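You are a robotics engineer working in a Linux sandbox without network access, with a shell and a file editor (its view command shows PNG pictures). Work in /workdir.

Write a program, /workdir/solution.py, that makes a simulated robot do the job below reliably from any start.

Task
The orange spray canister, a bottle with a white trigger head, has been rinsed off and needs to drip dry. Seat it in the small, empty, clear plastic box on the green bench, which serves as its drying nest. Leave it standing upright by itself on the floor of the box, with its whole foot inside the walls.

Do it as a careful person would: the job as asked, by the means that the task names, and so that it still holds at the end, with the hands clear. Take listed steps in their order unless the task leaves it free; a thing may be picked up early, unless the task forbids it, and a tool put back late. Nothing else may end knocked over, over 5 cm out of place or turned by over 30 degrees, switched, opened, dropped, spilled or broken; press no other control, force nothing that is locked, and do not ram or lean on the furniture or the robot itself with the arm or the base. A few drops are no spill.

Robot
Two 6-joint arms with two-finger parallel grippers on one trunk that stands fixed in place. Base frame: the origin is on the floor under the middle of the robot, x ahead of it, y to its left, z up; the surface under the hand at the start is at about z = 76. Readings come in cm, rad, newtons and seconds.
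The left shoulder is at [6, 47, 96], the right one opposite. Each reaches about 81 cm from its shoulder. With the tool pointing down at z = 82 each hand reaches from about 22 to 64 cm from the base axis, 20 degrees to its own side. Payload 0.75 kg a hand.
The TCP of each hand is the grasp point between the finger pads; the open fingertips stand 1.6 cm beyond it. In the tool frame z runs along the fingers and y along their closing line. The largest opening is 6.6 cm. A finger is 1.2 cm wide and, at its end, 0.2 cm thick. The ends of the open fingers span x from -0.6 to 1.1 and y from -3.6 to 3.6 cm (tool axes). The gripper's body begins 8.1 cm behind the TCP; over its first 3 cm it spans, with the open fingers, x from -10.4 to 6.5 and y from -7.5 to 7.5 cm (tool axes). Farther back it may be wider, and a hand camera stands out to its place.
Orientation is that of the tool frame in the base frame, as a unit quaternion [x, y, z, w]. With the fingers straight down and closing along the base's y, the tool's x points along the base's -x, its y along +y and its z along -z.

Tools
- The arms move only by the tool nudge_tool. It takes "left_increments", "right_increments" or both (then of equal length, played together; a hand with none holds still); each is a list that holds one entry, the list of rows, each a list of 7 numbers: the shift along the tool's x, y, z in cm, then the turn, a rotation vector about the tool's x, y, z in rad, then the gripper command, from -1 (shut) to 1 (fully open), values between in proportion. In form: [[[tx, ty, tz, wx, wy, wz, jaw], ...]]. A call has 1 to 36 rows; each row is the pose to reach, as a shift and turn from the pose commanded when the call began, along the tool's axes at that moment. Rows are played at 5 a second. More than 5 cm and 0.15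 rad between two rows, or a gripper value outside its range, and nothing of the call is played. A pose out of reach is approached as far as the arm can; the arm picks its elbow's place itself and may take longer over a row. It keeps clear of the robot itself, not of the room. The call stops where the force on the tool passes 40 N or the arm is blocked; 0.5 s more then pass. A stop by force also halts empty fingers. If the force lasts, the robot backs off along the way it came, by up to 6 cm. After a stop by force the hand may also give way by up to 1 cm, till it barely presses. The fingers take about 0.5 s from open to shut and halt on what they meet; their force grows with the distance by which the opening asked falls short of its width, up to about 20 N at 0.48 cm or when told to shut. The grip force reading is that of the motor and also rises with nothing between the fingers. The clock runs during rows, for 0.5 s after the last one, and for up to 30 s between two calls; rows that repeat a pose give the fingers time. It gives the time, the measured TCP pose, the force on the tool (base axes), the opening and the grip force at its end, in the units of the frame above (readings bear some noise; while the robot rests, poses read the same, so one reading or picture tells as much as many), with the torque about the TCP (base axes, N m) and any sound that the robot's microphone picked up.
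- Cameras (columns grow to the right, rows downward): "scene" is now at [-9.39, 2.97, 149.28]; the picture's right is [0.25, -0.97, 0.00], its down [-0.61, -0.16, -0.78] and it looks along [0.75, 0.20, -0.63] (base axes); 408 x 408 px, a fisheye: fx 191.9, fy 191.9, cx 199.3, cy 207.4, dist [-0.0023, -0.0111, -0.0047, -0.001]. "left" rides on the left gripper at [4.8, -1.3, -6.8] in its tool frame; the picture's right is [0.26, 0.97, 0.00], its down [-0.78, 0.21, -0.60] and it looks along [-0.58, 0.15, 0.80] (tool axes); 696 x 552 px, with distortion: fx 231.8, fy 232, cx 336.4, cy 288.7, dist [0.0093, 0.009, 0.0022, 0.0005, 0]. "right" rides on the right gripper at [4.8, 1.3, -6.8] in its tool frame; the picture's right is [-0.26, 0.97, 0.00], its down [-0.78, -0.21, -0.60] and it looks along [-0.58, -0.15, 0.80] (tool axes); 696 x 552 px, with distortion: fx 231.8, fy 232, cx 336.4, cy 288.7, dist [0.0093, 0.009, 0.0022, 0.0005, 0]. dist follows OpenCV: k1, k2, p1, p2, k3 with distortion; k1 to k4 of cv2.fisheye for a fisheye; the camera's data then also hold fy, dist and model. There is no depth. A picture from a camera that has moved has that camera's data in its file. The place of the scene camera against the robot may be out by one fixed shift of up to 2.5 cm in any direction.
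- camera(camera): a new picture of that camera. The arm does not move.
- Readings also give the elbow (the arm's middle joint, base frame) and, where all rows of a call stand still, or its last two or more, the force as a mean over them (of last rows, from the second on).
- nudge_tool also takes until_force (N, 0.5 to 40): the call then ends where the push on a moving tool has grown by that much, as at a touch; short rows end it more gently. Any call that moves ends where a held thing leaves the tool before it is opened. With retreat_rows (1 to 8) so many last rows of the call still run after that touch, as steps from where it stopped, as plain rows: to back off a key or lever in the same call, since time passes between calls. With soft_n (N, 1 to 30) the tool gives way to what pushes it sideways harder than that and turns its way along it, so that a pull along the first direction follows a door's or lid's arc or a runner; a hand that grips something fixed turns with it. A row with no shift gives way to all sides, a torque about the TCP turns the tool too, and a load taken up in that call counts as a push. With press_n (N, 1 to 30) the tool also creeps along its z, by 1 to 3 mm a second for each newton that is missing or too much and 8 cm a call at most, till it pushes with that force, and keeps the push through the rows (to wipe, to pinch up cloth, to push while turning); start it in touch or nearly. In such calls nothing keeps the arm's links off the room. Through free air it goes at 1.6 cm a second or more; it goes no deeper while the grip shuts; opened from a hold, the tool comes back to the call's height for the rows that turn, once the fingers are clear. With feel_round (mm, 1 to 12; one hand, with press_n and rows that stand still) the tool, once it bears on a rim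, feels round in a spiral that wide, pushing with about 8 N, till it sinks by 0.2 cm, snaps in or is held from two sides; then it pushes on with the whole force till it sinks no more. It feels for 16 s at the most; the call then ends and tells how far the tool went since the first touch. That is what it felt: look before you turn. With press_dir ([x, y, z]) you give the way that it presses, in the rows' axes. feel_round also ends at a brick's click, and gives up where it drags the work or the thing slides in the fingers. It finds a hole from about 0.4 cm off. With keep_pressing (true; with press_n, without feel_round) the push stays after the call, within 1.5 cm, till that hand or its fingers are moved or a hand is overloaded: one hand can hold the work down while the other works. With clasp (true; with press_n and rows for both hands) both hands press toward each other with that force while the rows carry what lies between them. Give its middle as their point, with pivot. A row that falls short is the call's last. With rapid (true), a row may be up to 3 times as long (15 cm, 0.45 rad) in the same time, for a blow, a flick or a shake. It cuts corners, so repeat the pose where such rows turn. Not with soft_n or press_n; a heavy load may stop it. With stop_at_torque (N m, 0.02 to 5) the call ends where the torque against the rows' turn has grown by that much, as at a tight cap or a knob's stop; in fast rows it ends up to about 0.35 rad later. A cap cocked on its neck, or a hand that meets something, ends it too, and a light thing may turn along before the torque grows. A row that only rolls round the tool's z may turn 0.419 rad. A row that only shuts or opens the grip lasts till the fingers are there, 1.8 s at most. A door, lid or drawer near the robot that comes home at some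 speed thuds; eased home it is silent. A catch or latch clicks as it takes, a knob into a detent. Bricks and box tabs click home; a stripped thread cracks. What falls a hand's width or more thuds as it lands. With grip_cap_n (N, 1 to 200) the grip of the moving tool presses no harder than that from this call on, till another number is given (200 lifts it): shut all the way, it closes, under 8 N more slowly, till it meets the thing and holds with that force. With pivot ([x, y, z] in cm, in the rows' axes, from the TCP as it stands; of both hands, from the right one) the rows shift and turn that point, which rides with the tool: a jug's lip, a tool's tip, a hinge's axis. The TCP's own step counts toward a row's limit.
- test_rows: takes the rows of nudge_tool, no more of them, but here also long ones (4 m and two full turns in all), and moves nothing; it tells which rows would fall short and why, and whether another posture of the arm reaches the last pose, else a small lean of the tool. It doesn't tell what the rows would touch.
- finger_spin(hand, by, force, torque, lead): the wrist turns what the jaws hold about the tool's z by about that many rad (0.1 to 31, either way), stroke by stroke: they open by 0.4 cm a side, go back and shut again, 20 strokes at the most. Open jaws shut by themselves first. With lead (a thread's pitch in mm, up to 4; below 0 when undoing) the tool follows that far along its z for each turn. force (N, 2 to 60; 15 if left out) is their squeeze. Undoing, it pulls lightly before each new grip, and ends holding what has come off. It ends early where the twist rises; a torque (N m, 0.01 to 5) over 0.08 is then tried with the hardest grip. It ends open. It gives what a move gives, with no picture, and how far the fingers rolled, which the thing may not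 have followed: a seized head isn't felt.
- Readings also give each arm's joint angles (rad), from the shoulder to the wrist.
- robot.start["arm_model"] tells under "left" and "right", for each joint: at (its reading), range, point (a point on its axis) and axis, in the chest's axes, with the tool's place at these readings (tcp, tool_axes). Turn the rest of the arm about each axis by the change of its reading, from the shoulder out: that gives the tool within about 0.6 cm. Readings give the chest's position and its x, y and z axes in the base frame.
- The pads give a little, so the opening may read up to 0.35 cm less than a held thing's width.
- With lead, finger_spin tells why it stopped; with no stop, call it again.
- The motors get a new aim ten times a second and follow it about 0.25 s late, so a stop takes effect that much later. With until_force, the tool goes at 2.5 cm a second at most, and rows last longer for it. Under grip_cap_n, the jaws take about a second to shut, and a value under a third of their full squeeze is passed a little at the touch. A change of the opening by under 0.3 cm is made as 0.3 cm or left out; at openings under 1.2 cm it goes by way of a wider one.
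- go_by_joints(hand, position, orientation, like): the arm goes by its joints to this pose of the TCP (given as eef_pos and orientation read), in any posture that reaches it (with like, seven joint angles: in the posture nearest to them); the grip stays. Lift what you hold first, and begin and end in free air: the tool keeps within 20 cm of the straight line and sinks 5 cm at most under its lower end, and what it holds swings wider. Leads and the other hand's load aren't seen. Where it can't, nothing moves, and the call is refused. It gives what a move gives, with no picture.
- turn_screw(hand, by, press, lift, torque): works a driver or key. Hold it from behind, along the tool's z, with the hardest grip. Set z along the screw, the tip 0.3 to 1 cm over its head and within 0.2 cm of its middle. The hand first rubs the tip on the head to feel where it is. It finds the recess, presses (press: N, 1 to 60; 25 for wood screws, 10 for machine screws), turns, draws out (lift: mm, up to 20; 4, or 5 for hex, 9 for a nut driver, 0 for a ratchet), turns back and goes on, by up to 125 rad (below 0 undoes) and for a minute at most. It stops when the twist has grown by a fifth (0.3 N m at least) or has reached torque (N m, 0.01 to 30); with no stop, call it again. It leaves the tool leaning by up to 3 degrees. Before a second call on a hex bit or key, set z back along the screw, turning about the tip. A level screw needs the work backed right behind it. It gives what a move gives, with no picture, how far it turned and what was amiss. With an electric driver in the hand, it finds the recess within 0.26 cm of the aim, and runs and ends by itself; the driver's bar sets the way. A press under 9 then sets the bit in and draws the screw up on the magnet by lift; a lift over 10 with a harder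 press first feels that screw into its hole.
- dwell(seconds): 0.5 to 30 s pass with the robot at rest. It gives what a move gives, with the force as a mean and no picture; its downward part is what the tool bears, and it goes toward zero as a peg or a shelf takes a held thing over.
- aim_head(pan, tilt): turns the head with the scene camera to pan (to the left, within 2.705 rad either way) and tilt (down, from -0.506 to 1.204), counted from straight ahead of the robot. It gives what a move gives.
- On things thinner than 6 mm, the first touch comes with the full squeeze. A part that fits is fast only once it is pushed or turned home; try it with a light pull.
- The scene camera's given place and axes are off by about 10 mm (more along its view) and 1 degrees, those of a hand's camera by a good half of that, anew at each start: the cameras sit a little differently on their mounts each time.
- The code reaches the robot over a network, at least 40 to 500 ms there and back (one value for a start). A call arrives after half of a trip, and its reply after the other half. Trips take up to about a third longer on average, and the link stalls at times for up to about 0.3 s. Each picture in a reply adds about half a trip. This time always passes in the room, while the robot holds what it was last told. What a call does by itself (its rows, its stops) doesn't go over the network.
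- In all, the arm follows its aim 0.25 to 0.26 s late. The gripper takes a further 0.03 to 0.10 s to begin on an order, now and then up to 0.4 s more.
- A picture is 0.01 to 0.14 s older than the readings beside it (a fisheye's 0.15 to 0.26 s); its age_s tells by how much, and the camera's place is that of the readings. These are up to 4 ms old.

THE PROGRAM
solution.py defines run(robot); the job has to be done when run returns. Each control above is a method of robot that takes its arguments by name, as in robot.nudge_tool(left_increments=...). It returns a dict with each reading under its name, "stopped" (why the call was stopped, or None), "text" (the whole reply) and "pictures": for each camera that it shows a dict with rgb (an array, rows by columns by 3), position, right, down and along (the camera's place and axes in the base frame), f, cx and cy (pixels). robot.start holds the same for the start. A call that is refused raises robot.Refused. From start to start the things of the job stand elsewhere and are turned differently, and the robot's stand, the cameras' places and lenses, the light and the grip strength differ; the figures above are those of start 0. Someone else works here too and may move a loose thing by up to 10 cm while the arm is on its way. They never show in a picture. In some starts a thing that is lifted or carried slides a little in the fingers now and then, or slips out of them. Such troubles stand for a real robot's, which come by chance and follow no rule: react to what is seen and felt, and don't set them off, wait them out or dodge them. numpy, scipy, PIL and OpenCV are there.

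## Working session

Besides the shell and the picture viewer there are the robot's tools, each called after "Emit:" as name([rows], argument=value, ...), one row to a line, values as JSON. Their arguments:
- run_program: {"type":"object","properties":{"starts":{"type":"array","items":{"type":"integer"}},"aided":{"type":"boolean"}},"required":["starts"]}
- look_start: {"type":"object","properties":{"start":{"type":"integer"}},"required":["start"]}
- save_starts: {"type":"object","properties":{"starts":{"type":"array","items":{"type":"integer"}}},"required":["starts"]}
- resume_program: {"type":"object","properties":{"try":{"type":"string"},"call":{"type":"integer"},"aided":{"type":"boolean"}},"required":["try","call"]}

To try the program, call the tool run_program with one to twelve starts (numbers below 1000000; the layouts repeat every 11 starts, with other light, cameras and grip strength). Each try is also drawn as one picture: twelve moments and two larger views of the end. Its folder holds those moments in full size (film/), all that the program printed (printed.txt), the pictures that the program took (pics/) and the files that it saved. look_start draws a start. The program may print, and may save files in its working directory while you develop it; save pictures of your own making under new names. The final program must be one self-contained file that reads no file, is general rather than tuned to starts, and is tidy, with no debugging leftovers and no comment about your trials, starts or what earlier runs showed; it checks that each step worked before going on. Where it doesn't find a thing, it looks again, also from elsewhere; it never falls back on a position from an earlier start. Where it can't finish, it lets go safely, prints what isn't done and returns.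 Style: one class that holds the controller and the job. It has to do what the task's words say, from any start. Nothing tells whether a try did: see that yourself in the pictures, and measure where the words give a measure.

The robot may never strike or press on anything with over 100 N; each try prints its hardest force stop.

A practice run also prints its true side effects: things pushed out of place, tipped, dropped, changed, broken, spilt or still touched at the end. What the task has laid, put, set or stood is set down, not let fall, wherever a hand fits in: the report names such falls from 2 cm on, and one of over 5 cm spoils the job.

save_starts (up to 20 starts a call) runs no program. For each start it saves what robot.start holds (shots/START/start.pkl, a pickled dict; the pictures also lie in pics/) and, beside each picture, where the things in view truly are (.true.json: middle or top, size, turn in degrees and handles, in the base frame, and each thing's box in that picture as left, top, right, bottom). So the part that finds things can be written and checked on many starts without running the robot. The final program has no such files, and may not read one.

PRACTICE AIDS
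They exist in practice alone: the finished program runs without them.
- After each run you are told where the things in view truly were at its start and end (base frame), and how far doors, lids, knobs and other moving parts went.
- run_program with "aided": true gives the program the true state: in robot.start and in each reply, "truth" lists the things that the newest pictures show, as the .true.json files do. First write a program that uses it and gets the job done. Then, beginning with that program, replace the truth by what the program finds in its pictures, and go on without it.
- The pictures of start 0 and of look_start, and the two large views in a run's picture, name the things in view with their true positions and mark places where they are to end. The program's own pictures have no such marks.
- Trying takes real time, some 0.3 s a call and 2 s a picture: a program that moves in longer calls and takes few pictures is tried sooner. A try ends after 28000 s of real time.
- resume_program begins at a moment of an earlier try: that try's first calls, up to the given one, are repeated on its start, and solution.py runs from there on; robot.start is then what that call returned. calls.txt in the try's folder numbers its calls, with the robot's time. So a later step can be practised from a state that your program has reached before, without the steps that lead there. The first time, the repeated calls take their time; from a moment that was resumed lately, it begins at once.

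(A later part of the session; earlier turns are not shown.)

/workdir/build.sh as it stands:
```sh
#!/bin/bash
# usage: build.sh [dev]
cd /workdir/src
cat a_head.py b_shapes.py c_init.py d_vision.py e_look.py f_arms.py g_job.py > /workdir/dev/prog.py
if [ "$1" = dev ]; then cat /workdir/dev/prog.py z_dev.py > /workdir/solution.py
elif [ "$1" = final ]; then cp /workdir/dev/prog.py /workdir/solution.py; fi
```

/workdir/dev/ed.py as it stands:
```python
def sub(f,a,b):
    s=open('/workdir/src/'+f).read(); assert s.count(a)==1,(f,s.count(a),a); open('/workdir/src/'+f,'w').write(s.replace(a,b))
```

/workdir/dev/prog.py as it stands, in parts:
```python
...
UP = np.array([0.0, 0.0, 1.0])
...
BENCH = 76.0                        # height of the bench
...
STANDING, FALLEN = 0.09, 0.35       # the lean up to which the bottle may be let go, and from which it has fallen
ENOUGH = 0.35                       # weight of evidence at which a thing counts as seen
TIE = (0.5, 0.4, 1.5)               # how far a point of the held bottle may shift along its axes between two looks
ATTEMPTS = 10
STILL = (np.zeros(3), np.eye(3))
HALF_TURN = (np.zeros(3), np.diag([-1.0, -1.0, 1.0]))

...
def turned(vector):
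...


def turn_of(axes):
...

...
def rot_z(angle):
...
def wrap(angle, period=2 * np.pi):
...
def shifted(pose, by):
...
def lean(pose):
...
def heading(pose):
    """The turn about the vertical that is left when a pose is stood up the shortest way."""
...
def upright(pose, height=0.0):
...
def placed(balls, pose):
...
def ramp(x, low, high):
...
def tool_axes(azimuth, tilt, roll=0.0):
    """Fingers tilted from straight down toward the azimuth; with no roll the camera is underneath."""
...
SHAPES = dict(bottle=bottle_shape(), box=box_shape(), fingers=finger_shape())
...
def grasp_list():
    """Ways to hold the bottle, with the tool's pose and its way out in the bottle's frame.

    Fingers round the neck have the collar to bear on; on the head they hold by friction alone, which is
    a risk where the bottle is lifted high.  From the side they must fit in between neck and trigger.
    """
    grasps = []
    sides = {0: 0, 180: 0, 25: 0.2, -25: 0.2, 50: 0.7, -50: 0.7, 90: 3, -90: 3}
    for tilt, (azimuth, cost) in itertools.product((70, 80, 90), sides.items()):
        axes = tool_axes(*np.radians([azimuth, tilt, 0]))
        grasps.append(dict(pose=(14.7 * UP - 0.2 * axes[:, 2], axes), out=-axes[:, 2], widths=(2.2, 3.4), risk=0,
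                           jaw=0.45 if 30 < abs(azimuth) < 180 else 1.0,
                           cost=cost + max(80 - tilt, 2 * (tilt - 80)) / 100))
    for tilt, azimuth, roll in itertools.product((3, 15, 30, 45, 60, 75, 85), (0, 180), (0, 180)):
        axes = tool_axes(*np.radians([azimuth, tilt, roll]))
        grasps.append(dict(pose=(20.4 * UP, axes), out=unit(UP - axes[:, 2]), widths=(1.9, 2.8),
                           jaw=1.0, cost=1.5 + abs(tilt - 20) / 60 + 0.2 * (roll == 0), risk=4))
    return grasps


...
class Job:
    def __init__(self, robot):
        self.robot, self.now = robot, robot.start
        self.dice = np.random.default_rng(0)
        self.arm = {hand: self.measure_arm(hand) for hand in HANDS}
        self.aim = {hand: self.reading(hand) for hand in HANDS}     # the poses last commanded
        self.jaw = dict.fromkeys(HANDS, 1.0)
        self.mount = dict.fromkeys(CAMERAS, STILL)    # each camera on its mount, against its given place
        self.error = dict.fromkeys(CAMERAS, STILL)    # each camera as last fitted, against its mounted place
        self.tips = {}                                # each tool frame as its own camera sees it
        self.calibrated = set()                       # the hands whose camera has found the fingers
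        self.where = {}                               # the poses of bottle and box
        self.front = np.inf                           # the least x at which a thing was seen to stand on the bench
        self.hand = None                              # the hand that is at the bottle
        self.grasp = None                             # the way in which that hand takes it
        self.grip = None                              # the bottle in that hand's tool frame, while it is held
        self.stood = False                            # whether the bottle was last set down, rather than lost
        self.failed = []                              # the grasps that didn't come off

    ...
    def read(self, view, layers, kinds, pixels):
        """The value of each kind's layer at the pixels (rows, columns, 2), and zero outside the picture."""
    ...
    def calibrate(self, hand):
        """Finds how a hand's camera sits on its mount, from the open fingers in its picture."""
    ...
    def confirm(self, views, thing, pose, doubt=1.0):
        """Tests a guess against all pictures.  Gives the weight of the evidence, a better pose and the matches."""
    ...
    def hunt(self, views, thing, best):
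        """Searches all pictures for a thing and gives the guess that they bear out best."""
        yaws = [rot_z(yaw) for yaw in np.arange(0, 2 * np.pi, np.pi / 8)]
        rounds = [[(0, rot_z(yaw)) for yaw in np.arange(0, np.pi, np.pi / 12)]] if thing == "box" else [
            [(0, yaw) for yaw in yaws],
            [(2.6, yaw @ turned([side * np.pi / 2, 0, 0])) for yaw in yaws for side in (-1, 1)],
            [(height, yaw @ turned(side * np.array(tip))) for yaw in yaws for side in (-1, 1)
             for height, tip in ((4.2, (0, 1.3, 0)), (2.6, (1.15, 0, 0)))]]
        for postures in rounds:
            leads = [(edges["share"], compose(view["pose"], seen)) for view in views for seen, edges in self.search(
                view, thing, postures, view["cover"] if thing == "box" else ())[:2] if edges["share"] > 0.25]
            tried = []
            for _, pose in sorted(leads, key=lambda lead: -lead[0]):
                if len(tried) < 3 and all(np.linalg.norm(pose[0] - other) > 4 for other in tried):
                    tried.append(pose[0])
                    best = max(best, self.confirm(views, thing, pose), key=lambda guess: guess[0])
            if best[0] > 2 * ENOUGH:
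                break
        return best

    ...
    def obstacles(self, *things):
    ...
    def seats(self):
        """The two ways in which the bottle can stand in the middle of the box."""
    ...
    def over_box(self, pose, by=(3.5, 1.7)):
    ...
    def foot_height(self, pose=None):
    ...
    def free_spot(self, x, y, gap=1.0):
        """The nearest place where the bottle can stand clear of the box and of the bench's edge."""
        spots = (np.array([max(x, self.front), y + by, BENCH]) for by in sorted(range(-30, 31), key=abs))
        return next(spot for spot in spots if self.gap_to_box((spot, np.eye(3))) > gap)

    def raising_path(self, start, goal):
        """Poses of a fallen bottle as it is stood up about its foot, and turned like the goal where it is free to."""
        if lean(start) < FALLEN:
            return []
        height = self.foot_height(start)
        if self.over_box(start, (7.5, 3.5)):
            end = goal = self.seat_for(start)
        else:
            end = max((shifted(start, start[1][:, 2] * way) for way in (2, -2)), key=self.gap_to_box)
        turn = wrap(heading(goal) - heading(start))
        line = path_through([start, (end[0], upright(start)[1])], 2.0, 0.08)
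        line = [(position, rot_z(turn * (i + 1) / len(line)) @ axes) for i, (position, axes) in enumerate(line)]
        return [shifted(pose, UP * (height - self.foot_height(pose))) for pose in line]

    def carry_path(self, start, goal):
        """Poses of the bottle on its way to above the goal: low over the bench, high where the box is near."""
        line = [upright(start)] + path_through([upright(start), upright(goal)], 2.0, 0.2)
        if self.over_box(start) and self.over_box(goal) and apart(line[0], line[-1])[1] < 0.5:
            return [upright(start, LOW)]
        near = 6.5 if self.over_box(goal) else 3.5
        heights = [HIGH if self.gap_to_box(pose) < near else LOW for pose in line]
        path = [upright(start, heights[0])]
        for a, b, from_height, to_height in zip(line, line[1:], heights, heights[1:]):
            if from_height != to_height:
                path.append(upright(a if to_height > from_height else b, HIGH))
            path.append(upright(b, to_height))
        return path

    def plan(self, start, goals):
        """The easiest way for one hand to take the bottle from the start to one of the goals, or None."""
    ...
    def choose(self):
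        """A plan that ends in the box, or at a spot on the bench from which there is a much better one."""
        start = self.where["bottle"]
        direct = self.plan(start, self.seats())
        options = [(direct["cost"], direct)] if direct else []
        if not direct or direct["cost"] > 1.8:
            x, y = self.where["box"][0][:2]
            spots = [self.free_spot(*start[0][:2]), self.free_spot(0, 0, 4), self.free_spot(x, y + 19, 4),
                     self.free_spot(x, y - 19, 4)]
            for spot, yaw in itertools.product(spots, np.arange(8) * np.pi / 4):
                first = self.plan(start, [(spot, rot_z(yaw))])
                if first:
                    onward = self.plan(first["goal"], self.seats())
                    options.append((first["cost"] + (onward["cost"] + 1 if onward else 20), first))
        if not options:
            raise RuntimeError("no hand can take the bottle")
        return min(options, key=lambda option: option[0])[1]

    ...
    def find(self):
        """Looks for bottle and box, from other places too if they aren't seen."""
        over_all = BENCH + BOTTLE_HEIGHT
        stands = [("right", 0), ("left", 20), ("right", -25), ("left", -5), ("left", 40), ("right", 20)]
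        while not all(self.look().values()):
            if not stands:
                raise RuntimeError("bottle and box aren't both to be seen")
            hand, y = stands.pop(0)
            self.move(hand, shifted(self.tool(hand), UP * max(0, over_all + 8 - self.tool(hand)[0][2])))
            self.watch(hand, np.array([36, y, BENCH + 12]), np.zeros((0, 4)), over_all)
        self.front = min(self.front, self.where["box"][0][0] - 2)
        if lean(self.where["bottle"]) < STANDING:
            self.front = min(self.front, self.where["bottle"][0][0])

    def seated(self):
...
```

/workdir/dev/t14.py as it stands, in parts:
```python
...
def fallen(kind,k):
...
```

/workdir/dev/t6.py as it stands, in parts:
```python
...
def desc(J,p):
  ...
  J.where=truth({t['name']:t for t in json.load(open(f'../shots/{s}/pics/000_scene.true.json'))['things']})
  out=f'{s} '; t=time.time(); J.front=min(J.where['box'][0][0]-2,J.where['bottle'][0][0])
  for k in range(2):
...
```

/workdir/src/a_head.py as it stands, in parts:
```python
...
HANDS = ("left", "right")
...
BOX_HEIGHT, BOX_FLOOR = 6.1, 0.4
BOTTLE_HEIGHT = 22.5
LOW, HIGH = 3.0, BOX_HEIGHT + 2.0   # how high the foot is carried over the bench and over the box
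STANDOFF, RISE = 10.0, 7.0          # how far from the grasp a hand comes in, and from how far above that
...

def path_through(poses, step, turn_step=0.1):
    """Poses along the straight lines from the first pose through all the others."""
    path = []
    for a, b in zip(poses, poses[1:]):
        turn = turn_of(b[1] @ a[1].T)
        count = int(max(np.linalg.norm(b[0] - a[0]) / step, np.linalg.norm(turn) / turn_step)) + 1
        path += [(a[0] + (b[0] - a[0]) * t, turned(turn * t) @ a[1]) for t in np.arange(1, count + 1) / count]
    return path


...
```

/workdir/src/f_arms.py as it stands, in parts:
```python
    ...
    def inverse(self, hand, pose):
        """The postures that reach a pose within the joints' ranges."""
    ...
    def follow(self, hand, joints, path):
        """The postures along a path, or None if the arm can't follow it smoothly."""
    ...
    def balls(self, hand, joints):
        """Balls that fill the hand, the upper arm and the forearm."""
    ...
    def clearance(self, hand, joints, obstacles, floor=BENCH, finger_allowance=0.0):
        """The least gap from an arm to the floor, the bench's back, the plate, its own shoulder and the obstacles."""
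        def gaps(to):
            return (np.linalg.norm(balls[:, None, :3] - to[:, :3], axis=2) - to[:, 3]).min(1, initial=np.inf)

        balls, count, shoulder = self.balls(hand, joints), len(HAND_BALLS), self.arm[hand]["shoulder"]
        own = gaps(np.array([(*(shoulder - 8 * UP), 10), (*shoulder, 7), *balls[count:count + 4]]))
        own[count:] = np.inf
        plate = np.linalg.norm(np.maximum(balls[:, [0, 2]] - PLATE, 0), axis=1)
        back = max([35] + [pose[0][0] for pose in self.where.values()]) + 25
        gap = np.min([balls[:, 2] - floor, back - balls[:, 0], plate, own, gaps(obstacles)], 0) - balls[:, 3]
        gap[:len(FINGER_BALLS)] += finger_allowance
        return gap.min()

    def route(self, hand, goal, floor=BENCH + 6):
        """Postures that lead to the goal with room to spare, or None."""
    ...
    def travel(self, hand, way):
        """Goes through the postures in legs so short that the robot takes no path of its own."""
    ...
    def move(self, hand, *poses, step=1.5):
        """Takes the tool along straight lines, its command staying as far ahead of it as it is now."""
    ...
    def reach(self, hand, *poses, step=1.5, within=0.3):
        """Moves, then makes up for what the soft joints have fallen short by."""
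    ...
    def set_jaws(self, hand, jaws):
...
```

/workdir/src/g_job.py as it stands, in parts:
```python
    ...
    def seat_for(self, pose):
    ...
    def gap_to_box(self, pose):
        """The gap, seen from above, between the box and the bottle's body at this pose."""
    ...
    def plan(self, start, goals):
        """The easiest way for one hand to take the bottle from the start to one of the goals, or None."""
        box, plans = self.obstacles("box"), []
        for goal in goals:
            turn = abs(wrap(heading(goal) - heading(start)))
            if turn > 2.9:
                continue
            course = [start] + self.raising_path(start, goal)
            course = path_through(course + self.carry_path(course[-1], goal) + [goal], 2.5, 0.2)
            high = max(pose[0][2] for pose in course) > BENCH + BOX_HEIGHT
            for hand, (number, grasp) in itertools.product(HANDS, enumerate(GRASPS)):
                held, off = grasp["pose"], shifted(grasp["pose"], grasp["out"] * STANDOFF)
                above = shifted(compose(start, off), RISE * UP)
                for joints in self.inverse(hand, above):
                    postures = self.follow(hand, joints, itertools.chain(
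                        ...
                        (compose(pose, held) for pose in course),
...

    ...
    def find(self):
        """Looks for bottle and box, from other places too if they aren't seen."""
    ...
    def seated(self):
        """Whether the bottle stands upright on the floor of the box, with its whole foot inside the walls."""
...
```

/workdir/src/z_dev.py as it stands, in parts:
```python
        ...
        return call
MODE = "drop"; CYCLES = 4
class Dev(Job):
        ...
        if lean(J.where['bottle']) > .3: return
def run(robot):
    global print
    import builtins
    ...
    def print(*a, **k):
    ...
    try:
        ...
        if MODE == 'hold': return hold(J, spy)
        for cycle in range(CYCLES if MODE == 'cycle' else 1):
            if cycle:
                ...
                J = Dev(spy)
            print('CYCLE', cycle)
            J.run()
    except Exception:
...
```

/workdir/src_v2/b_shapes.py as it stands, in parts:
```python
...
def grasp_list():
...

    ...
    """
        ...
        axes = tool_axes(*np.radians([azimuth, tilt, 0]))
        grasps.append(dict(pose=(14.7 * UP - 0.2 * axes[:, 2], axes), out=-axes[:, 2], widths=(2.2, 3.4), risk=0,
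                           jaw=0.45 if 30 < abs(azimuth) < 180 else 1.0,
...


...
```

```bash
cd /workdir; cp -r src src_v3; grep -n "front" src/*.py dev/t*.py | cut -c1-170; cd dev; python3 - <<'E'
from ed import sub
sub('e_look.py','''                    best = max(best, self.confirm(views, thing, pose), key=lambda guess: guess[0])
            if best[0] > 2 * ENOUGH:''','''                    found = self.confirm(views, thing, pose)
                    if found[0] > max(best[0], 1.5 * ENOUGH if thing == "box" else 0):
                        best = found
            if best[0] > 2 * ENOUGH:''')
sub('e_look.py','''        """Searches all pictures for a thing and gives the guess that they bear out best."""
''','''        """Searches all pictures for a thing and gives the guess that they bear out best.

        Pale trays can pass for the box in a single picture, so it takes more evidence here than elsewhere.
        """
''')
sub('b_shapes.py','''    sides = {0: 0, 180: 0, 25: 0.2, -25: 0.2, 50: 0.7, -50: 0.7, 90: 3, -90: 3}
''','''    sides = {0: 0, 180: 0, 25: 0.2, -25: 0.2, 50: 0.7, -50: 0.7}
''')
sub('b_shapes.py','''    for tilt, azimuth, roll in itertools.product((3, 15''','''    for tilt, azimuth, roll in itertools.product((60, 75, 90, 100), (90, -90), (0, 180)):
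        axes = tool_axes(*np.radians([azimuth, tilt, roll]))
        grasps.append(dict(pose=(15.1 * UP - 0.2 * axes[:, 2], axes), out=-axes[:, 2], widths=(2.2, 3.1), risk=0,
                           jaw=0.45, cost=3 + abs(tilt - 85) / 30 + roll / 360))
    for tilt, azimuth, roll in itertools.product((3, 15''')
sub('c_init.py','''        self.front = np.inf                           # the least x at which a thing was seen to stand on the bench
''','''        self.strip = np.inf, -np.inf                  # the range of x in which things were seen to stand on the bench
''')
sub('g_job.py','''        self.front = min(self.front, self.where["box"][0][0] - 2)
        if lean(self.where["bottle"]) < STANDING:
            self.front = min(self.front, self.where["bottle"][0][0])
''','''        xs = [self.where["box"][0][0] + by for by in (-2, 2)]
        if lean(self.where["bottle"]) < STANDING:
            xs.append(self.where["bottle"][0][0])
        self.strip = min(self.strip[0], *xs), max(self.strip[1], *xs)
''')
sub('g_job.py','''        """The nearest place where the bottle can stand clear of the box and of the bench's edge."""
        spots = (np.array([max(x, self.front), y + by, BENCH])''','''        """The nearest place where the bottle can stand clear of the box, the bench's edge and the things behind."""
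        spots = (np.array([np.clip(x, *self.strip), y + by, BENCH])''')
s=open('/workdir/src/g_job.py').read()
a=s.index('    def raising_path'); b=s.index('    def carry_path')
s=s[:a]+'''    def raising_path(self, start, goal):
        """Poses of a fallen bottle as it is stood up, shifted and turned to the goal, its foot staying down."""
        if lean(start) < FALLEN:
            return []
        pivot = (0 if self.over_box(goal) else PIV) * UP
        tip, turn = turn_of(upright(start)[1] @ start[1].T), wrap(heading(goal) - heading(start))
        points = [pose[0] + pose[1] @ pivot for pose in (start, goal)]
        path = []
        for t in np.linspace(0, 1, 22)[1:]:
            axes = rot_z(turn * ramp(t, Y0, Y1)) @ turned(tip * (0.15 * ramp(t, 0, 0.1) + 0.85 * ramp(t, L0, 1))) @ start[1]
            pose = points[0] + (points[1] - points[0]) * t - axes @ pivot, axes
            path.append(shifted(pose, UP * (self.foot_height(start) - self.foot_height(pose))))
        return path

'''+s[b:]
open('/workdir/src/g_job.py','w').write(s)
sub('a_head.py','ATTEMPTS = 10\n','ATTEMPTS = 10\nPIV, Y0, Y1, L0 = 10, 0.1, 1, 0.1\n')
sub('g_job.py','''        direct = self.plan(start, self.seats())
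''','''        on_bench = lean(start) > FALLEN and not self.over_box(start, (7.5, 3.5))
        direct = None if on_bench else self.plan(start, self.seats())
''')
sub('g_job.py','''            spots = [self.free_spot(*start[0][:2]), self''','''            middle = start[0] + start[1] @ SHAPES["bottle"]["middle"]
            spots = [self.free_spot(*middle[:2]), self''')
E
sed -i 's/J.front=min(box\[0\]\[0\]-2,\([^;]*\))$/J.strip=(min(box[0][0]-2,\1),max(box[0][0]+2,\1))/' t14.py t13.py t10.py; sed -i "s/J.front=min(J.where\['box'\]\[0\]\[0\]-2,J.where\['bottle'\]\[0\]\[0\])/xs=[J.where['box'][0][0]-2,J.where['box'][0][0]+2,J.where['bottle'][0][0]]; J.strip=min(xs),max(xs)/" t6.py; grep -n "strip\|front" t6.py t13.py t14.py | cut -c1-200
cat > t15.py <<'E'
from t14 import *
import prog
def case(a):
    k,par=a; prog.PIV,prog.Y0,prog.Y1,prog.L0=par
    J,tag=fallen('bench',k)
    try:
        p=J.choose(); box=J.obstacles('box')
        gap=[(np.linalg.norm(b[:,None,:3]-box[:,:3],axis=2)-box[:,3]-b[:,3:]).min() for b in (placed(SHAPES['bottle']['balls'],q) for q in p['course'])]
        return tag,p['cost'],gap[0],min(gap),desc(J,p)
    except RuntimeError as e: return tag,None
if __name__=='__main__':
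    with Pool(2) as P:
        for par in eval(sys.argv[1]):
            t=time.time(); R=P.map(case,[(k,par) for k in range(100,124)],1)
            print(par,sum(r[1] is not None for r in R),' '.join('-' if r[1] is None else f"{r[1]:.0f}{'!' if r[3]<min(0,r[2]-.5) else ''}" for r in R),f'{time.time()-t:.0f}s')
E
cd ..; ./build.sh dev; cd dev; python3 t15.py "[(10,.1,1,.1),(14.7,.1,1,.1),(10,.1,.6,.5),(14.7,.1,.7,.4)]"
```

```text
src/a_head.py:22:PLATE = (20.5, 84.0)                # front edge and top of the plate that the arms stand on
src/c_init.py:15:        self.front = np.inf                           # the least x at which a thing was seen to stand on the bench
src/g_job.py:26:        spots = (np.array([max(x, self.front), y + by, BENCH]) for by in sorted(range(-30, 31), key=abs))
src/g_job.py:142:        self.front = min(self.front, self.where["box"][0][0] - 2)
src/g_job.py:144:            self.front = min(self.front, self.where["bottle"][0][0])
dev/t10.py:8:    J.front=min(box[0][0]-2,J.where['bottle'][0][0])
dev/t12.py:6:    J.front=min(box[0][0]-2,J.where['bottle'][0][0])
dev/t13.py:12:    J.where['bottle']=b; J.front=min(box[0][0]-2,b[0][0])
dev/t14.py:8:    J.front=min(box[0][0]-2,J.where['bottle'][0][0])
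dev/t6.py:9:  out=f'{s} '; t=time.time(); J.front=min(J.where['box'][0][0]-2,J.where['bottle'][0][0])
t6.py:9:  out=f'{s} '; t=time.time(); xs=[J.where['box'][0][0]-2,J.where['box'][0][0]+2,J.where['bottle'][0][0]]; J.strip=min(xs),max(xs)
t13.py:12:    J.where['bottle']=b; J.strip=(min(box[0][0]-2,b[0][0]),max(box[0][0]+2,b[0][0]))
t14.py:8:    J.strip=(min(box[0][0]-2,J.where['bottle'][0][0]),max(box[0][0]+2,J.where['bottle'][0][0]))
(10, 0.1, 1, 0.1) 13 4 - 4 - 5 - - - 4 4 4 4 4 4 - - 5 - - 4 - - 5 3 42s
(14.7, 0.1, 1, 0.1) 13 4 - 4 - 5 - - - 4 4 4 4 4 4 - - 5 - - 4 - - 5 3 43s
(10, 0.1, 0.6, 0.5) 19 4 - 4 - 5 6! - 5! 4 4 4 4 4 4 - 5 5 6 6! 4 6! - 4 4 43s
(14.7, 0.1, 0.7, 0.4) 19 4 - 4 - 5 5 - 5 4 4 4 4 4 4 - 5 5 6 6 4 5 - 4 4 47s
```

```bash
cd /workdir/dev; python3 - <<'E'
from ed import sub
sub('g_job.py','''        box, plans = self.obstacles("box"), []
''','''        box, plans = self.obstacles("box") - [0, 0, 0, 1.5 * (lean(start) > FALLEN)], []
''')
E
cd ..; ./build.sh dev; cd dev; sed -i 's/range(100,124)/range(100,160)/' t15.py; python3 t15.py "[(14.7,.1,.7,.4),(14.7,.1,.6,.55),(12,.1,.8,.35)]"; sed -i "s/for r in P.map(case,.*/for r in P.map(case,[('box',k) for k in range(16)],1): print(r[:18],r[r.find('|'):] if '|' in r else 'NONE')/; s/J=job(0); print.*/pass/" t14.py; python3 t14.py
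```

```text
(14.7, 0.1, 0.7, 0.4) 52 4 - 4 - 5 5 - 5 4 4 4 4 4 4 - 5 5 6 6 4 5 5! 4 4 4 4! 5 - 7 4 4 4 4 3 - 8 4 4 4 6 6 6 5 4 5 6 - 5 4 4 4 6! 4 5 4 4 - 4! 4 4 115s
(14.7, 0.1, 0.6, 0.55) 52 4 - 4 - 5 6 - 5 4 4 4 4 4 4 - 5 5 6 6 4 6 5! 4 4 4 4! 5 - 7! 4 4 4 4 3 - 8 4 4 4 6 5 6 5 4 5 6! - 5 4 4 4 6! 4 5 4 4 - 4! 4 4 111s
(12, 0.1, 0.8, 0.35) 50 4 - 4 - 5 6 - 5 4 4 4 4 4 4 - 17! 5 - - 4 6 4! 4 4 4 4 6 - 7 4 4 4 4 3 - 8 4 4 4 6 11 7 5 4 5 7 - 5 4 4 4 7 4 6 4 4 - 4! 4 4 108s
3 d0 n0 r-0.2  l70 | r c0.4 s0.0 N t70 az25 turn12 to[ 43. -34.] cl-0.6 
1 d1 n0 r0.4  l70/ | r c0.7 s0.2 N t90 az-25 turn22 to[38.  3.] cl-0.0 
3 d0 n1 r-0.2  l70 | r c0.5 s0.0 N t70 az180 turn100 to[ 43. -28.] cl-0.5 
3 d1 n1 r-0.2  l70 | r c0.1 s0.0 N t80 az180 turn14 to[ 43. -15.] cl-0.6 
2 d0 n0 r0.0  l70/ | r c0.4 s0.0 N t80 az0 turn89 to[ 33. -13.] cl-0.0 
2 d1 n0 r0.3  l70/ | l c0.5 s0.0 N t80 az-25 turn-61 to[33. 13.] cl-0.4 
1 d0 n1 r-0.1  l70 | r c0.5 s0.0 N t70 az180 turn98 to[ 38. -23.] cl-0.4 
3 d1 n1 r0.4  l70/ | r c4.6 s0.7 N t60 az90 turn-20 to[ 43. -15.] cl-0.9 
2 d0 n0 r0.4  l70/ | r c1.3 s0.5 N t90 az0 turn155 to[33.  0.] cl-0.9 
1 d1 n0 r-0.2  l70 | r c0.9 s0.8 N t80 az0 turn11 to[ 38. -10.] cl-0.5 
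3 d0 n1 r-0.3  l70 | r c0.6 s0.0 N t70 az180 turn105 to[ 43. -28.] cl-0.7 
0 d1 n1 r-0.0  l70 | r c2.0 s1.8 N t90 az180 turn0 to[33. -5.] cl0.0 
2 d0 n0 r0.4  l70/ | r c1.6 s0.7 N t90 az0 turn157 to[33.  0.] cl-0.8 
3 d1 n0 r0.3  l70/ | r c0.5 s0.0 N t90 az-25 turn27 to[35.  0.] cl-0.2 
0 d0 n1 r-0.1  l70 | r c0.4 s0.0 N t80 az180 turn97 to[ 33. -18.] cl-0.3 
3 d1 n1 r0.3  l70/ | l c7.7 s5.1 H t30 az180 turn164 to[35.  0.] cl4.3 
```

```bash
cd /workdir/dev; python3 - <<'E'
from ed import sub
sub('a_head.py','PIV, Y0, Y1, L0 = 10, 0.1, 1, 0.1\n','')
sub('a_head.py','''def path_through(''','''def gaps(balls, to):
    """How far each of the balls (x, y, z, radius) is from the nearest of the others."""
    between = np.linalg.norm(balls[:, None, :3] - to[:, :3], axis=2) - to[:, 3]
    return between.min(1, initial=np.inf) - balls[:, 3]


def path_through(''')
sub('f_arms.py','''        def gaps(to):
            return (np.linalg.norm(balls[:, None, :3] - to[:, :3], axis=2) - to[:, 3]).min(1, initial=np.inf)

''','')
sub('f_arms.py','own = gaps(np.array(','own = gaps(balls, np.array(')
sub('f_arms.py','''        gap = np.min([balls[:, 2] - floor, back - balls[:, 0], plate, own, gaps(obstacles)], 0) - balls[:, 3]
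''','''        room = np.min([balls[:, 2] - floor, back - balls[:, 0], plate], 0) - balls[:, 3]
        gap = np.min([room, own, gaps(balls, obstacles)], 0)
''')
sub('g_job.py',''' - [0, 0, 0, 1.5 * (lean(start) > FALLEN)], []''',', []')
s=open('/workdir/src/g_job.py').read()
a=s.index('    def raising_path'); b=s.index('    def carry_path')
s=s[:a]+'''    def raising_path(self, start, goal):
        """Poses of a fallen bottle as it is turned and stood up at the goal, its foot staying down.

        On the bench its neck goes straight and draws the foot along; in the box the foot goes straight.
        """
        if lean(start) < FALLEN:
            return []
        pivot = (0 if self.over_box(goal) else NECK) * UP
        tip, turn = turn_of(upright(start)[1] @ start[1].T), wrap(heading(goal) - heading(start))
        first, last = (pose[0] + pose[1] @ pivot for pose in (start, goal))
        path = []
        for t in np.linspace(0, 1, 22)[1:]:
            raised = np.interp(t, (0, 0.1, 0.4, 1), (0, 0.15, 0.15, 1))
            axes = rot_z(turn * ramp(t, 0.1, 0.7)) @ turned(tip * raised) @ start[1]
            pose = first + (last - first) * t - axes @ pivot, axes
            path.append(shifted(pose, UP * (self.foot_height(start) - self.foot_height(pose))))
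        return path

'''+s[b:]
open('/workdir/src/g_job.py','w').write(s)
sub('a_head.py','BOTTLE_HEIGHT = 22.5\n','BOTTLE_HEIGHT, NECK = 22.5, 14.7\n')
sub('b_shapes.py','pose=(14.7 * UP','pose=(NECK * UP')
sub('b_shapes.py','pose=(15.1 * UP','pose=((NECK + 0.4) * UP')
sub('g_job.py','''            if turn > 2.9:
                continue
            course = [start] + self.raising_path(start, goal)
''','''            course = [start] + self.raising_path(start, goal)
            room = [gaps(placed(SHAPES["bottle"]["balls"], pose), box).min() for pose in course]
            if turn > 2.9 or (not self.over_box(goal) and min(room) < min(0, room[0] - 0.5)):
                continue
''')
sub('g_job.py','''        on_bench = lean(start) > FALLEN and not self.over_box(start, (7.5, 3.5))
        direct = None if on_bench else self.plan(start, self.seats())
        options = [(direct["cost"], direct)] if direct else []
        if not direct or direct["cost"] > 1.8:
''','''        fallen = lean(start) > FALLEN
        leans_in_box = fallen and self.over_box(start, (7.5, 3.5))
        direct = self.plan(start, [self.seat_for(start)] if leans_in_box else [] if fallen else self.seats())
        options = [(direct["cost"], direct)] if direct else []
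        if not leans_in_box and (not direct or direct["cost"] > 1.8):
''')
sub('z_dev.py','MODE = "drop"; CYCLES = 4','MODE = "topple"; CYCLES = 2')
sub('z_dev.py',"range(CYCLES if MODE == 'cycle' else 1)","range(CYCLES if MODE in ('cycle', 'topple') else 1)")
sub('z_dev.py','''            print('CYCLE', cycle)
''','''            if MODE == 'topple':
                topple(J, spy, home, rng); spy.start = dict(spy.start, **J.now); spy.fresh = True; J = Dev(spy)
            print('CYCLE', cycle)
''')
sub('z_dev.py','''            J.run()
''','''            J.run()
            if not J.seated(): break
''')
sub('z_dev.py','''def run(robot):
''','''def topple(J, spy, home, rng):
    J.now = spy.aim_head(pan=0.2, tilt=0.95)
    for h in HANDS: J.calibrate(h)
    J.find(); b = J.where['bottle']; box = J.where['box'][0]; best = []
    for s in (1, -1):
        d = b[1][:, 1] * s; end = b[0] + 26 * d
        pen = max(0, box[0] - 8 - end[0]) + .3 * max(0, end[0] - box[0] - 15) + 5 * max(0, 1 - min(J.gap_to_box((b[0] + d * k, b[1])) for k in (5, 10, 15, 20, 24)))
        best.append((pen + rng.random(), d))
    d = min(best, key=lambda o: o[0])[1]; print('TOPPLE', d)
    for hand, tilt, roll in itertools.product(HANDS, (.5, .2, .8), np.arange(8) * np.pi / 4):
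        sh = b[0] - J.arm[hand]['shoulder']; ax = tool_axes(np.arctan2(sh[1], sh[0]), tilt, roll)
        if abs(ax[:, 1] @ d) > .45: continue
        P = [(b[0] + d * k + UP * z, ax) for k, z in ((-6, 31), (-6, 20.5), (7, 19.5), (7, 31))]
        for q in J.inverse(hand, P[0]):
            way = J.follow(hand, q, path_through(P, 2)) is not None and J.route(hand, q)
            if way:
                J.travel(hand, way); J.set_jaws(hand, [-1]); J.reach(hand, P[1]); J.move(hand, *P[2:]); J.set_jaws(hand, [1, 1]); J.where.pop('bottle')
                J.travel(hand, J.route(hand, home[hand])); return
def run(robot):
''')
E
cd ..; ./build.sh dev; cd dev; sed -i 's/prog.PIV,prog.Y0,prog.Y1,prog.L0=par/pass/' t15.py; python3 t15.py "[0]"; python3 t14.py; python3 t6.py
```

```text
0 49 4 - 4 - 5 5 - 5 4 4 4 4 4 4 - 5 5 6 6 4 5 - 4 4 4 4 5 - 7 4 4 4 4 3 - 8 4 4 4 6 6 6 5 4 5 6 - 5 4 4 4 - 4 5 4 4 - - 4 4 81s
3 d0 n0 r-0.2  l70 | r c3.5 s1.5 H t3 az180 turn12 to[ 43. -15.] cl3.3 
1 d1 n0 r0.4  l70/ NONE
3 d0 n1 r-0.2  l70 | r c3.5 s1.5 H t3 az0 turn10 to[ 43. -15.] cl3.4 
3 d1 n1 r-0.2  l70 NONE
2 d0 n0 r0.0  l70/ NONE
2 d1 n0 r0.3  l70/ NONE
1 d0 n1 r-0.1  l70 | r c3.4 s1.4 H t3 az0 turn8 to[ 38. -10.] cl3.4 
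3 d1 n1 r0.4  l70/ NONE
2 d0 n0 r0.4  l70/ NONE
1 d1 n0 r-0.2  l70 NONE
3 d0 n1 r-0.3  l70 | r c3.5 s1.5 H t3 az0 turn15 to[ 43. -15.] cl3.1 
0 d1 n1 r-0.0  l70 NONE
2 d0 n0 r0.4  l70/ NONE
3 d1 n0 r0.3  l70/ NONE
0 d0 n1 r-0.1  l70 | r c4.9 s2.9 H t3 az0 turn7 to[33. -5.] cl3.4 
3 d1 n1 r0.3  l70/ NONE
0 | l c0.4 s0.0 N t70 az-25 turn-26 to[33. -5.] cl4.7 R3 0.3s
1 | l c0.2 s0.0 N t80 az0 turn-54 to[36.  7.] cl3.5 R2 7.5s| r c0.4 s0.0 N t80 az180 turn0 to[ 38. -10.] cl2.6 
2 | l c1.3 s0.9 N t70 az180 turn52 to[33.  0.] cl5.0 R2 0.2s
3 | l c0.1 s0.0 N t80 az180 turn26 to[35.  0.] cl7.5 R3 8.9s| r c0.0 s0.0 N t80 az0 turn0 to[ 43. -15.] cl3.2 
4 | l c0.4 s0.0 N t80 az-25 turn-50 to[33.  0.] cl3.1 R1 0.2s
5 | l c0.0 s0.0 N t80 az0 turn-5 to[33.  0.] cl2.0 R1 0.2s
6 | l c0.1 s0.0 N t70 az180 turn0 to[33. -5.] cl5.0 R3 0.2s
7 | l c1.5 s1.1 N t70 az180 turn-67 to[33. -5.] cl2.7 R2 0.2s
8 | l c0.7 s0.4 N t70 az180 turn-48 to[33. 19.] cl3.6 R2 6.0s| l c0.6 s0.2 N t80 az180 turn-90 to[33.  0.] cl1.9 
9 | l c0.9 s0.5 N t80 az180 turn-96 to[33. -5.] cl2.1 R3 0.2s
10 | l c0.5 s0.0 N t70 az-25 turn-55 to[33.  0.] cl4.3 R1 0.2s
```

Emit:
run_program(starts=[0,2,3,4], aided=true)

```text
start 0: the program ran to its end; ended at 88 s after 54 calls; force stops 0; side effects: none; picture: runs/021_start0/film.png
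truly, at the start (base frame, cm): glue remover spray middle [32.4, 23.9, 87.2], turned 116.0 degrees; sample box top [33.0, -5.0, 76.4], turned -90.0 degrees; glue remover spray trigger middle [33.7, 21.2, 94.0], turned to -0.0 degrees (shut 0.0, open 20.0); clear lidded box middle [33.0, -5.0, 79.0], turned -90.0 degrees; plastic cover middle [49.9, 24.4, 77.6], turned -94.0 degrees; plastic cover middle [51.3, 24.2, 77.6], turned -94.0 degrees; plastic cover middle [52.8, 24.1, 77.6], turned -94.0 degrees; plastic cover middle [54.3, 24.3, 77.6], turned -94.0 degrees; plastic cover middle [55.8, 24.1, 77.6], turned -94.0 degrees; plastic cover middle [49.8, 8.0, 77.6], turned -90.0 degrees; plastic cover middle [57.2, 23.8, 77.6], turned -94.0 degrees; grooved jig number 7 middle [56.5, 24.0, 76.8], turned -94.0 degrees; plastic cover middle [51.3, 8.1, 77.6], turned -90.0 degrees; chipped cover middle [58.8, 24.5, 77.6], turned -94.0 degrees; plastic cover middle [52.8, 8.1, 77.6], turned -90.0 degrees; plastic cover middle [54.3, 8.1, 77.6], turned -90.0 degrees
truly, at the end (base frame, cm): glue remover spray middle [45.2, 29.3, 78.4], turned 115.0 degrees; sample box top [33.0, -5.0, 76.4], turned -90.0 degrees; clear lidded box middle [33.0, -5.0, 79.0], turned -90.0 degrees; plastic cover middle [49.9, 24.4, 77.6], turned -94.0 degrees; plastic cover middle [51.3, 24.2, 77.6], turned -94.0 degrees; plastic cover middle [52.8, 24.1, 77.6], turned -94.0 degrees; glue remover spray trigger middle [52.6, 29.5, 77.7], turned to -0.0 degrees (shut 0.0, open 20.0); plastic cover middle [54.3, 24.2, 77.6], turned -94.0 degrees; plastic cover middle [55.8, 24.1, 77.6], turned -94.0 degrees; plastic cover middle [49.8, 8.0, 77.6], turned -90.0 degrees; plastic cover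 middle [57.2, 23.8, 77.6], turned -94.0 degrees; grooved jig number 7 middle [56.5, 24.0, 76.8], turned -94.0 degrees; plastic cover middle [51.3, 8.1, 77.6], turned -90.0 degrees; chipped cover middle [58.8, 24.4, 77.6], turned -94.0 degrees; plastic cover middle [52.8, 8.1, 77.6], turned -90.0 degrees; plastic cover middle [54.3, 8.1, 77.6], turned -90.0 degrees
truly, parts that move: glue remover spray trigger turns from 0 (shut) to 20 (open) degrees: -0 at the start, -0 to -0 on the way, -0 at the end; roller wheel turns from 0 (shut) to 360 (open) degrees: 0.4 at the start, 0.4 to 0.4 on the way, 0.4 at the end
Setback: no hand can take the bottle
Setback: no hand can take the bottle
Setback: no hand can take the bottle
Setback: no hand can take the bottle
Setback: no hand can take the bottle
Setback: no hand can take the bottle
Setback: no hand can take the bottle
Setback: no hand can take the bottle
Setback: no hand can take the bottle
Setback: no hand can take the bottle
Not done: the bottle isn't seated in the box.

start 2: the program ran to its end; ended at 222 s after 50 calls; force stops 0; side effects: spray is still touched; picture: runs/021_start2/film.png
truly, at the start (base frame, cm): glue remover spray middle [26.0, 20.9, 87.2], turned -142.0 degrees; sample box top [33.0, 0.0, 76.4], turned -90.0 degrees; clear lidded box middle [33.0, 0.0, 79.0], turned -90.0 degrees; plastic cover middle [49.9, 29.4, 77.6], turned -94.0 degrees; plastic cover middle [51.3, 29.2, 77.6], turned -94.0 degrees; plastic cover middle [52.8, 29.1, 77.6], turned -94.0 degrees; plastic cover middle [54.3, 29.3, 77.6], turned -94.0 degrees; plastic cover middle [55.8, 29.1, 77.6], turned -94.0 degrees; plastic cover middle [57.2, 28.8, 77.6], turned -94.0 degrees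; grooved jig number 5 middle [56.5, 45.0, 76.8], turned -87.0 degrees; chipped cover middle [58.8, 29.4, 77.6], turned -94.0 degrees; grooved jig number 7 middle [56.5, 29.0, 76.8], turned -94.0 degrees; hand roller middle [51.0, -8.8, 77.2], turned -90.0 degrees; second running amber tape middle [69.3, 55.0, 96.3], its own corners [[47.5, 56.5, 76.0], [47.5, 53.5, 76.0], [73.0, 53.5, 104.8], [73.0, 56.5, 104.8]], 54% lying open; roller wheel middle [51.0, -15.0, 77.5], turned to 0.4 degrees (shut 0.0, open 360.0); plastic cover middle [49.8, 13.0, 77.6], turned -90.0 degrees
truly, at the end (base frame, cm): glue remover spray middle [21.0, 30.5, 82.6], turned -151.0 degrees; sample box top [33.0, 0.0, 76.4], turned -90.0 degrees; clear lidded box middle [33.0, 0.0, 79.0], turned -90.0 degrees; plastic cover middle [49.9, 29.4, 77.6], turned -94.0 degrees; plastic cover middle [51.3, 29.2, 77.6], turned -94.0 degrees; plastic cover middle [52.8, 29.1, 77.6], turned -94.0 degrees; hand roller middle [51.0, -8.8, 77.2], turned -90.0 degrees; plastic cover middle [54.3, 29.3, 77.6], turned -94.0 degrees; plastic cover middle [55.8, 29.1, 77.6], turned -94.0 degrees; second running amber tape middle [69.3, 55.0, 96.3], its own corners [[47.5, 56.5, 76.0], [47.5, 53.5, 76.0], [73.0, 53.5, 104.8], [73.0, 56.5, 104.8]], 54% lying open; plastic cover middle [57.2, 28.8, 77.6], turned -94.0 degrees; grooved jig number 5 middle [56.5, 45.0, 76.8], turned -87.0 degrees; chipped cover middle [58.8, 29.4, 77.6], turned -94.0 degrees; grooved jig number 7 middle [56.5, 29.0, 76.8], turned -94.0 degrees; roller wheel middle [51.0, -15.0, 77.5], turned to 0.4 degrees (shut 0.0, open 360.0); plastic cover middle [49.8, 13.0, 77.6], turned -90.0 degrees
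truly, parts that move: roller wheel turns from 0 (shut) to 360 (open) degrees: 0.4 at the start, 0.4 to 0.4 on the way, 0.4 at the end; plus-one key slides from 0 (shut) to 2 (open) mm: -0 at the start, -0 to -0 on the way, -0 at the end; clear key slides from 0 (shut) to 2 (open) mm: -0 at the start, -0 to -0 on the way, -0 at the end
Setback: no hand can take the bottle
Setback: no hand can take the bottle
Setback: no hand can take the bottle
Setback: no hand can take the bottle
Setback: no hand can take the bottle
Setback: no hand can take the bottle
Setback: no hand can take the bottle
Setback: no hand can take the bottle
Setback: no hand can take the bottle
Setback: no hand can take the bottle
Not done: the bottle isn't seated in the box.

start 3: the program ran to its end; ended at 437 s after 283 calls; force stops 0; side effects: sample box tipped; sample box was pushed out of place; picture: runs/021_start3/film.png
truly, at the start (base frame, cm): glue remover spray middle [34.9, 16.9, 87.2], turned -116.0 degrees; sample box top [43.0, -15.0, 76.4], turned -90.0 degrees; glue remover spray trigger middle [36.2, 19.6, 94.0], turned to -0.0 degrees (shut 0.0, open 20.0); clear lidded box middle [43.0, -15.0, 79.0], turned -90.0 degrees; plastic cover middle [59.8, -2.0, 77.6], turned -90.0 degrees; plastic cover middle [61.3, -1.9, 77.6], turned -90.0 degrees; plastic cover middle [62.8, -2.0, 77.6], turned -90.0 degrees; hand roller middle [61.0, -23.8, 77.2], turned -90.0 degrees; plastic cover middle [64.3, -2.0, 77.6], turned -90.0 degrees; plastic cover middle [59.9, 14.4, 77.6], turned -94.0 degrees; plastic cover middle [65.8, -2.2, 77.6], turned -90.0 degrees; plastic cover middle [61.3, 14.2, 77.6], turned -94.0 degrees; roller wheel middle [61.0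, -30.0, 77.5], turned to 0.4 degrees (shut 0.0, open 360.0); grooved jig number 6 middle [66.5, -2.0, 76.8], turned -90.0 degrees; plastic cover middle [67.2, -2.1, 77.6], turned -90.0 degrees; plastic cover middle [62.8, 14.1, 77.6], turned -94.0 degrees
truly, at the end (base frame, cm): glue remover spray middle [35.0, -5.9, 78.3], turned 142.0 degrees; sample box top [41.7, -12.5, 79.8], turned -47.0 degrees; clear lidded box middle [39.8, -14.3, 80.2], turned -47.0 degrees; glue remover spray trigger middle [33.3, -13.1, 78.0], turned to -0.0 degrees (shut 0.0, open 20.0); plastic cover middle [59.9, 14.4, 77.6], turned -94.0 degrees; plastic cover middle [61.3, 14.2, 77.6], turned -94.0 degrees; hand roller middle [61.0, -23.8, 77.2], turned -90.0 degrees; plastic cover middle [59.8, -2.0, 77.6], turned -90.0 degrees; roller wheel middle [61.0, -30.0, 77.5], turned to 0.4 degrees (shut 0.0, open 360.0); plastic cover middle [62.8, 14.1, 77.6], turned -94.0 degrees; plastic cover middle [61.3, -1.9, 77.6], turned -90.0 degrees; plastic cover middle [64.3, 14.3, 77.6], turned -94.0 degrees; plastic cover middle [62.8, -2.0, 77.6], turned -90.0 degrees; plastic cover middle [65.8, 14.1, 77.6], turned -94.0 degrees; plastic cover middle [64.3, -2.0, 77.6], turned -90.0 degrees; grooved jig number 7 middle [66.5, 14.0, 76.8], turned -94.0 degrees
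truly, parts that move: glue remover spray trigger turns from 0 (shut) to 20 (open) degrees: -0 at the start, -0 to -0 on the way, -0 at the end; roller wheel turns from 0 (shut) to 360 (open) degrees: 0.4 at the start, 0.4 to 0.4 on the way, 0.4 at the end; plus-one key slides from 0 (shut) to 2 (open) mm: -0 at the start, -0 to -0 on the way, -0 at the end; clear key slides from 0 (shut) to 2 (open) mm: -0 at the start, -0 to -0 on the way, -0 at the end; press ram slides from 0 (shut) to 28 (open) mm: 0 at the start, 0 to 0 on the way, 0 at the end; press lever turns from 0 (shut) to 80 (open) degrees: -0 at the start, -0 to -0 on the way, -0 at the end
Setback: the left hand was stopped: stopped (left hand): the held thing left the tool; the commanded pose is now the measured one
Setback: the left hand was stopped: stopped (left hand): the held thing left the tool; the commanded pose is now the measured one
Setback: the bottle isn't where it was
Setback: the held bottle or the box under it isn't to be seen
Setback: the held bottle or the box under it isn't to be seen
Setback: the held bottle or the box under it isn't to be seen
Setback: the held bottle or the box under it isn't to be seen
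Setback: the held bottle or the box under it isn't to be seen
Setback: the held bottle or the box under it isn't to be seen
Setback: the held bottle or the box under it isn't to be seen
Not done: the bottle isn't seated in the box.

start 4: the program ran to its end; ended at 509 s after 279 calls; force stops 0; side effects: none; picture: runs/021_start4/film.png
truly, at the start (base frame, cm): glue remover spray middle [39.2, 25.2, 87.2], turned 140.0 degrees; sample box top [33.0, 0.0, 76.4], turned -90.0 degrees; glue remover spray trigger middle [41.5, 23.2, 94.0], turned to -0.0 degrees (shut 0.0, open 20.0); plastic cover middle [49.9, 29.4, 77.6], turned -94.0 degrees; plastic cover middle [51.3, 29.2, 77.6], turned -94.0 degrees; plastic cover middle [52.8, 29.1, 77.6], turned -94.0 degrees; plastic cover middle [54.3, 29.3, 77.6], turned -94.0 degrees; plastic cover middle [55.8, 29.1, 77.6], turned -94.0 degrees; clear lidded box middle [33.0, 0.0, 79.0], turned -90.0 degrees; plastic cover middle [57.2, 28.8, 77.6], turned -94.0 degrees; grooved jig number 7 middle [56.5, 29.0, 76.8], turned -94.0 degrees; chipped cover middle [58.8, 29.5, 77.6], turned -94.0 degrees; grooved jig number 5 middle [56.5, 45.0, 76.8], turned -87.0 degrees; plastic cover middle [49.8, 13.0, 77.6], turned -90.0 degrees; plastic cover middle [51.3, 13.1, 77.6], turned -90.0 degrees; plastic cover middle [52.8, 13.1, 77.6], turned -90.0 degrees
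truly, at the end (base frame, cm): glue remover spray middle [32.1, 14.1, 81.7], turned -2.0 degrees; sample box top [33.0, -0.3, 76.4], turned -90.0 degrees; glue remover spray trigger middle [28.7, 7.8, 83.7], turned to -0.0 degrees (shut 0.0, open 20.0); clear lidded box middle [33.0, -0.3, 79.0], turned -90.0 degrees; grooved jig number 6 middle [56.5, 13.0, 76.8], turned -90.0 degrees; grooved jig number 7 middle [56.5, 29.0, 76.8], turned -94.0 degrees; strip counter middle [63.0, -5.0, 77.3], turned -90.0 degrees; grooved jig number 5 middle [56.5, 45.0, 76.8], turned -87.0 degrees; press ram middle [62.0, -33.0, 87.5], slid to 0.0 (shut 0.0, open 2.8); left-hand length of amber tape middle [71.8, 19.0, 116.1], its own corners [[71.7, 20.5, 106.6], [71.8, 17.5, 106.6], [71.8, 17.5, 125.6], [71.8, 20.5, 125.6]], 2% lying open; right-hand length of amber tape middle [71.8, 10.0, 116.1], its own corners [[71.8, 11.5, 106.6], [71.8, 8.5, 106.6], [71.8, 8.5, 125.6], [71.8, 11.5, 125.6]], 3% lying open
truly, parts that move: glue remover spray trigger turns from 0 (shut) to 20 (open) degrees: -0 at the start, -0 to -0 on the way, -0 at the end; roller wheel turns from 0 (shut) to 360 (open) degrees: 0.4 at the start, 0.4 to 0.4 on the way, 0.4 at the end; plus-one key slides from 0 (shut) to 2 (open) mm: -0 at the start, -0 to -0 on the way, -0 at the end; clear key slides from 0 (shut) to 2 (open) mm: -0 at the start, -0 to -0 on the way, -0 at the end; press ram slides from 0 (shut) to 28 (open) mm: 0 at the start, 0 to 0 on the way, 0 at the end; press lever turns from 0 (shut) to 80 (open) degrees: -0 at the start, -0 to -0 on the way, -0 at the end; gram scale tare button slides from 0 (shut) to 2 (open) mm: -0 at the start, -0 to -0 on the way, -0 at the end
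Setback: the left hand was stopped: stopped in row 16 (left hand): the held thing left the tool; the commanded pose is now the measured one
Setback: the held bottle or the box under it isn't to be seen
Setback: the held bottle or the box under it isn't to be seen
Setback: the held bottle or the box under it isn't to be seen
Setback: the held bottle or the box under it isn't to be seen
Setback: the held bottle or the box under it isn't to be seen
Setback: the held bottle or the box under it isn't to be seen
Setback: the held bottle or the box under it isn't to be seen
Setback: the held bottle or the box under it isn't to be seen
Setback: the held bottle or the box under it isn't to be seen
Setback: the held bottle or the box under it isn't to be seen
Not done: the bottle isn't seated in the box.
```

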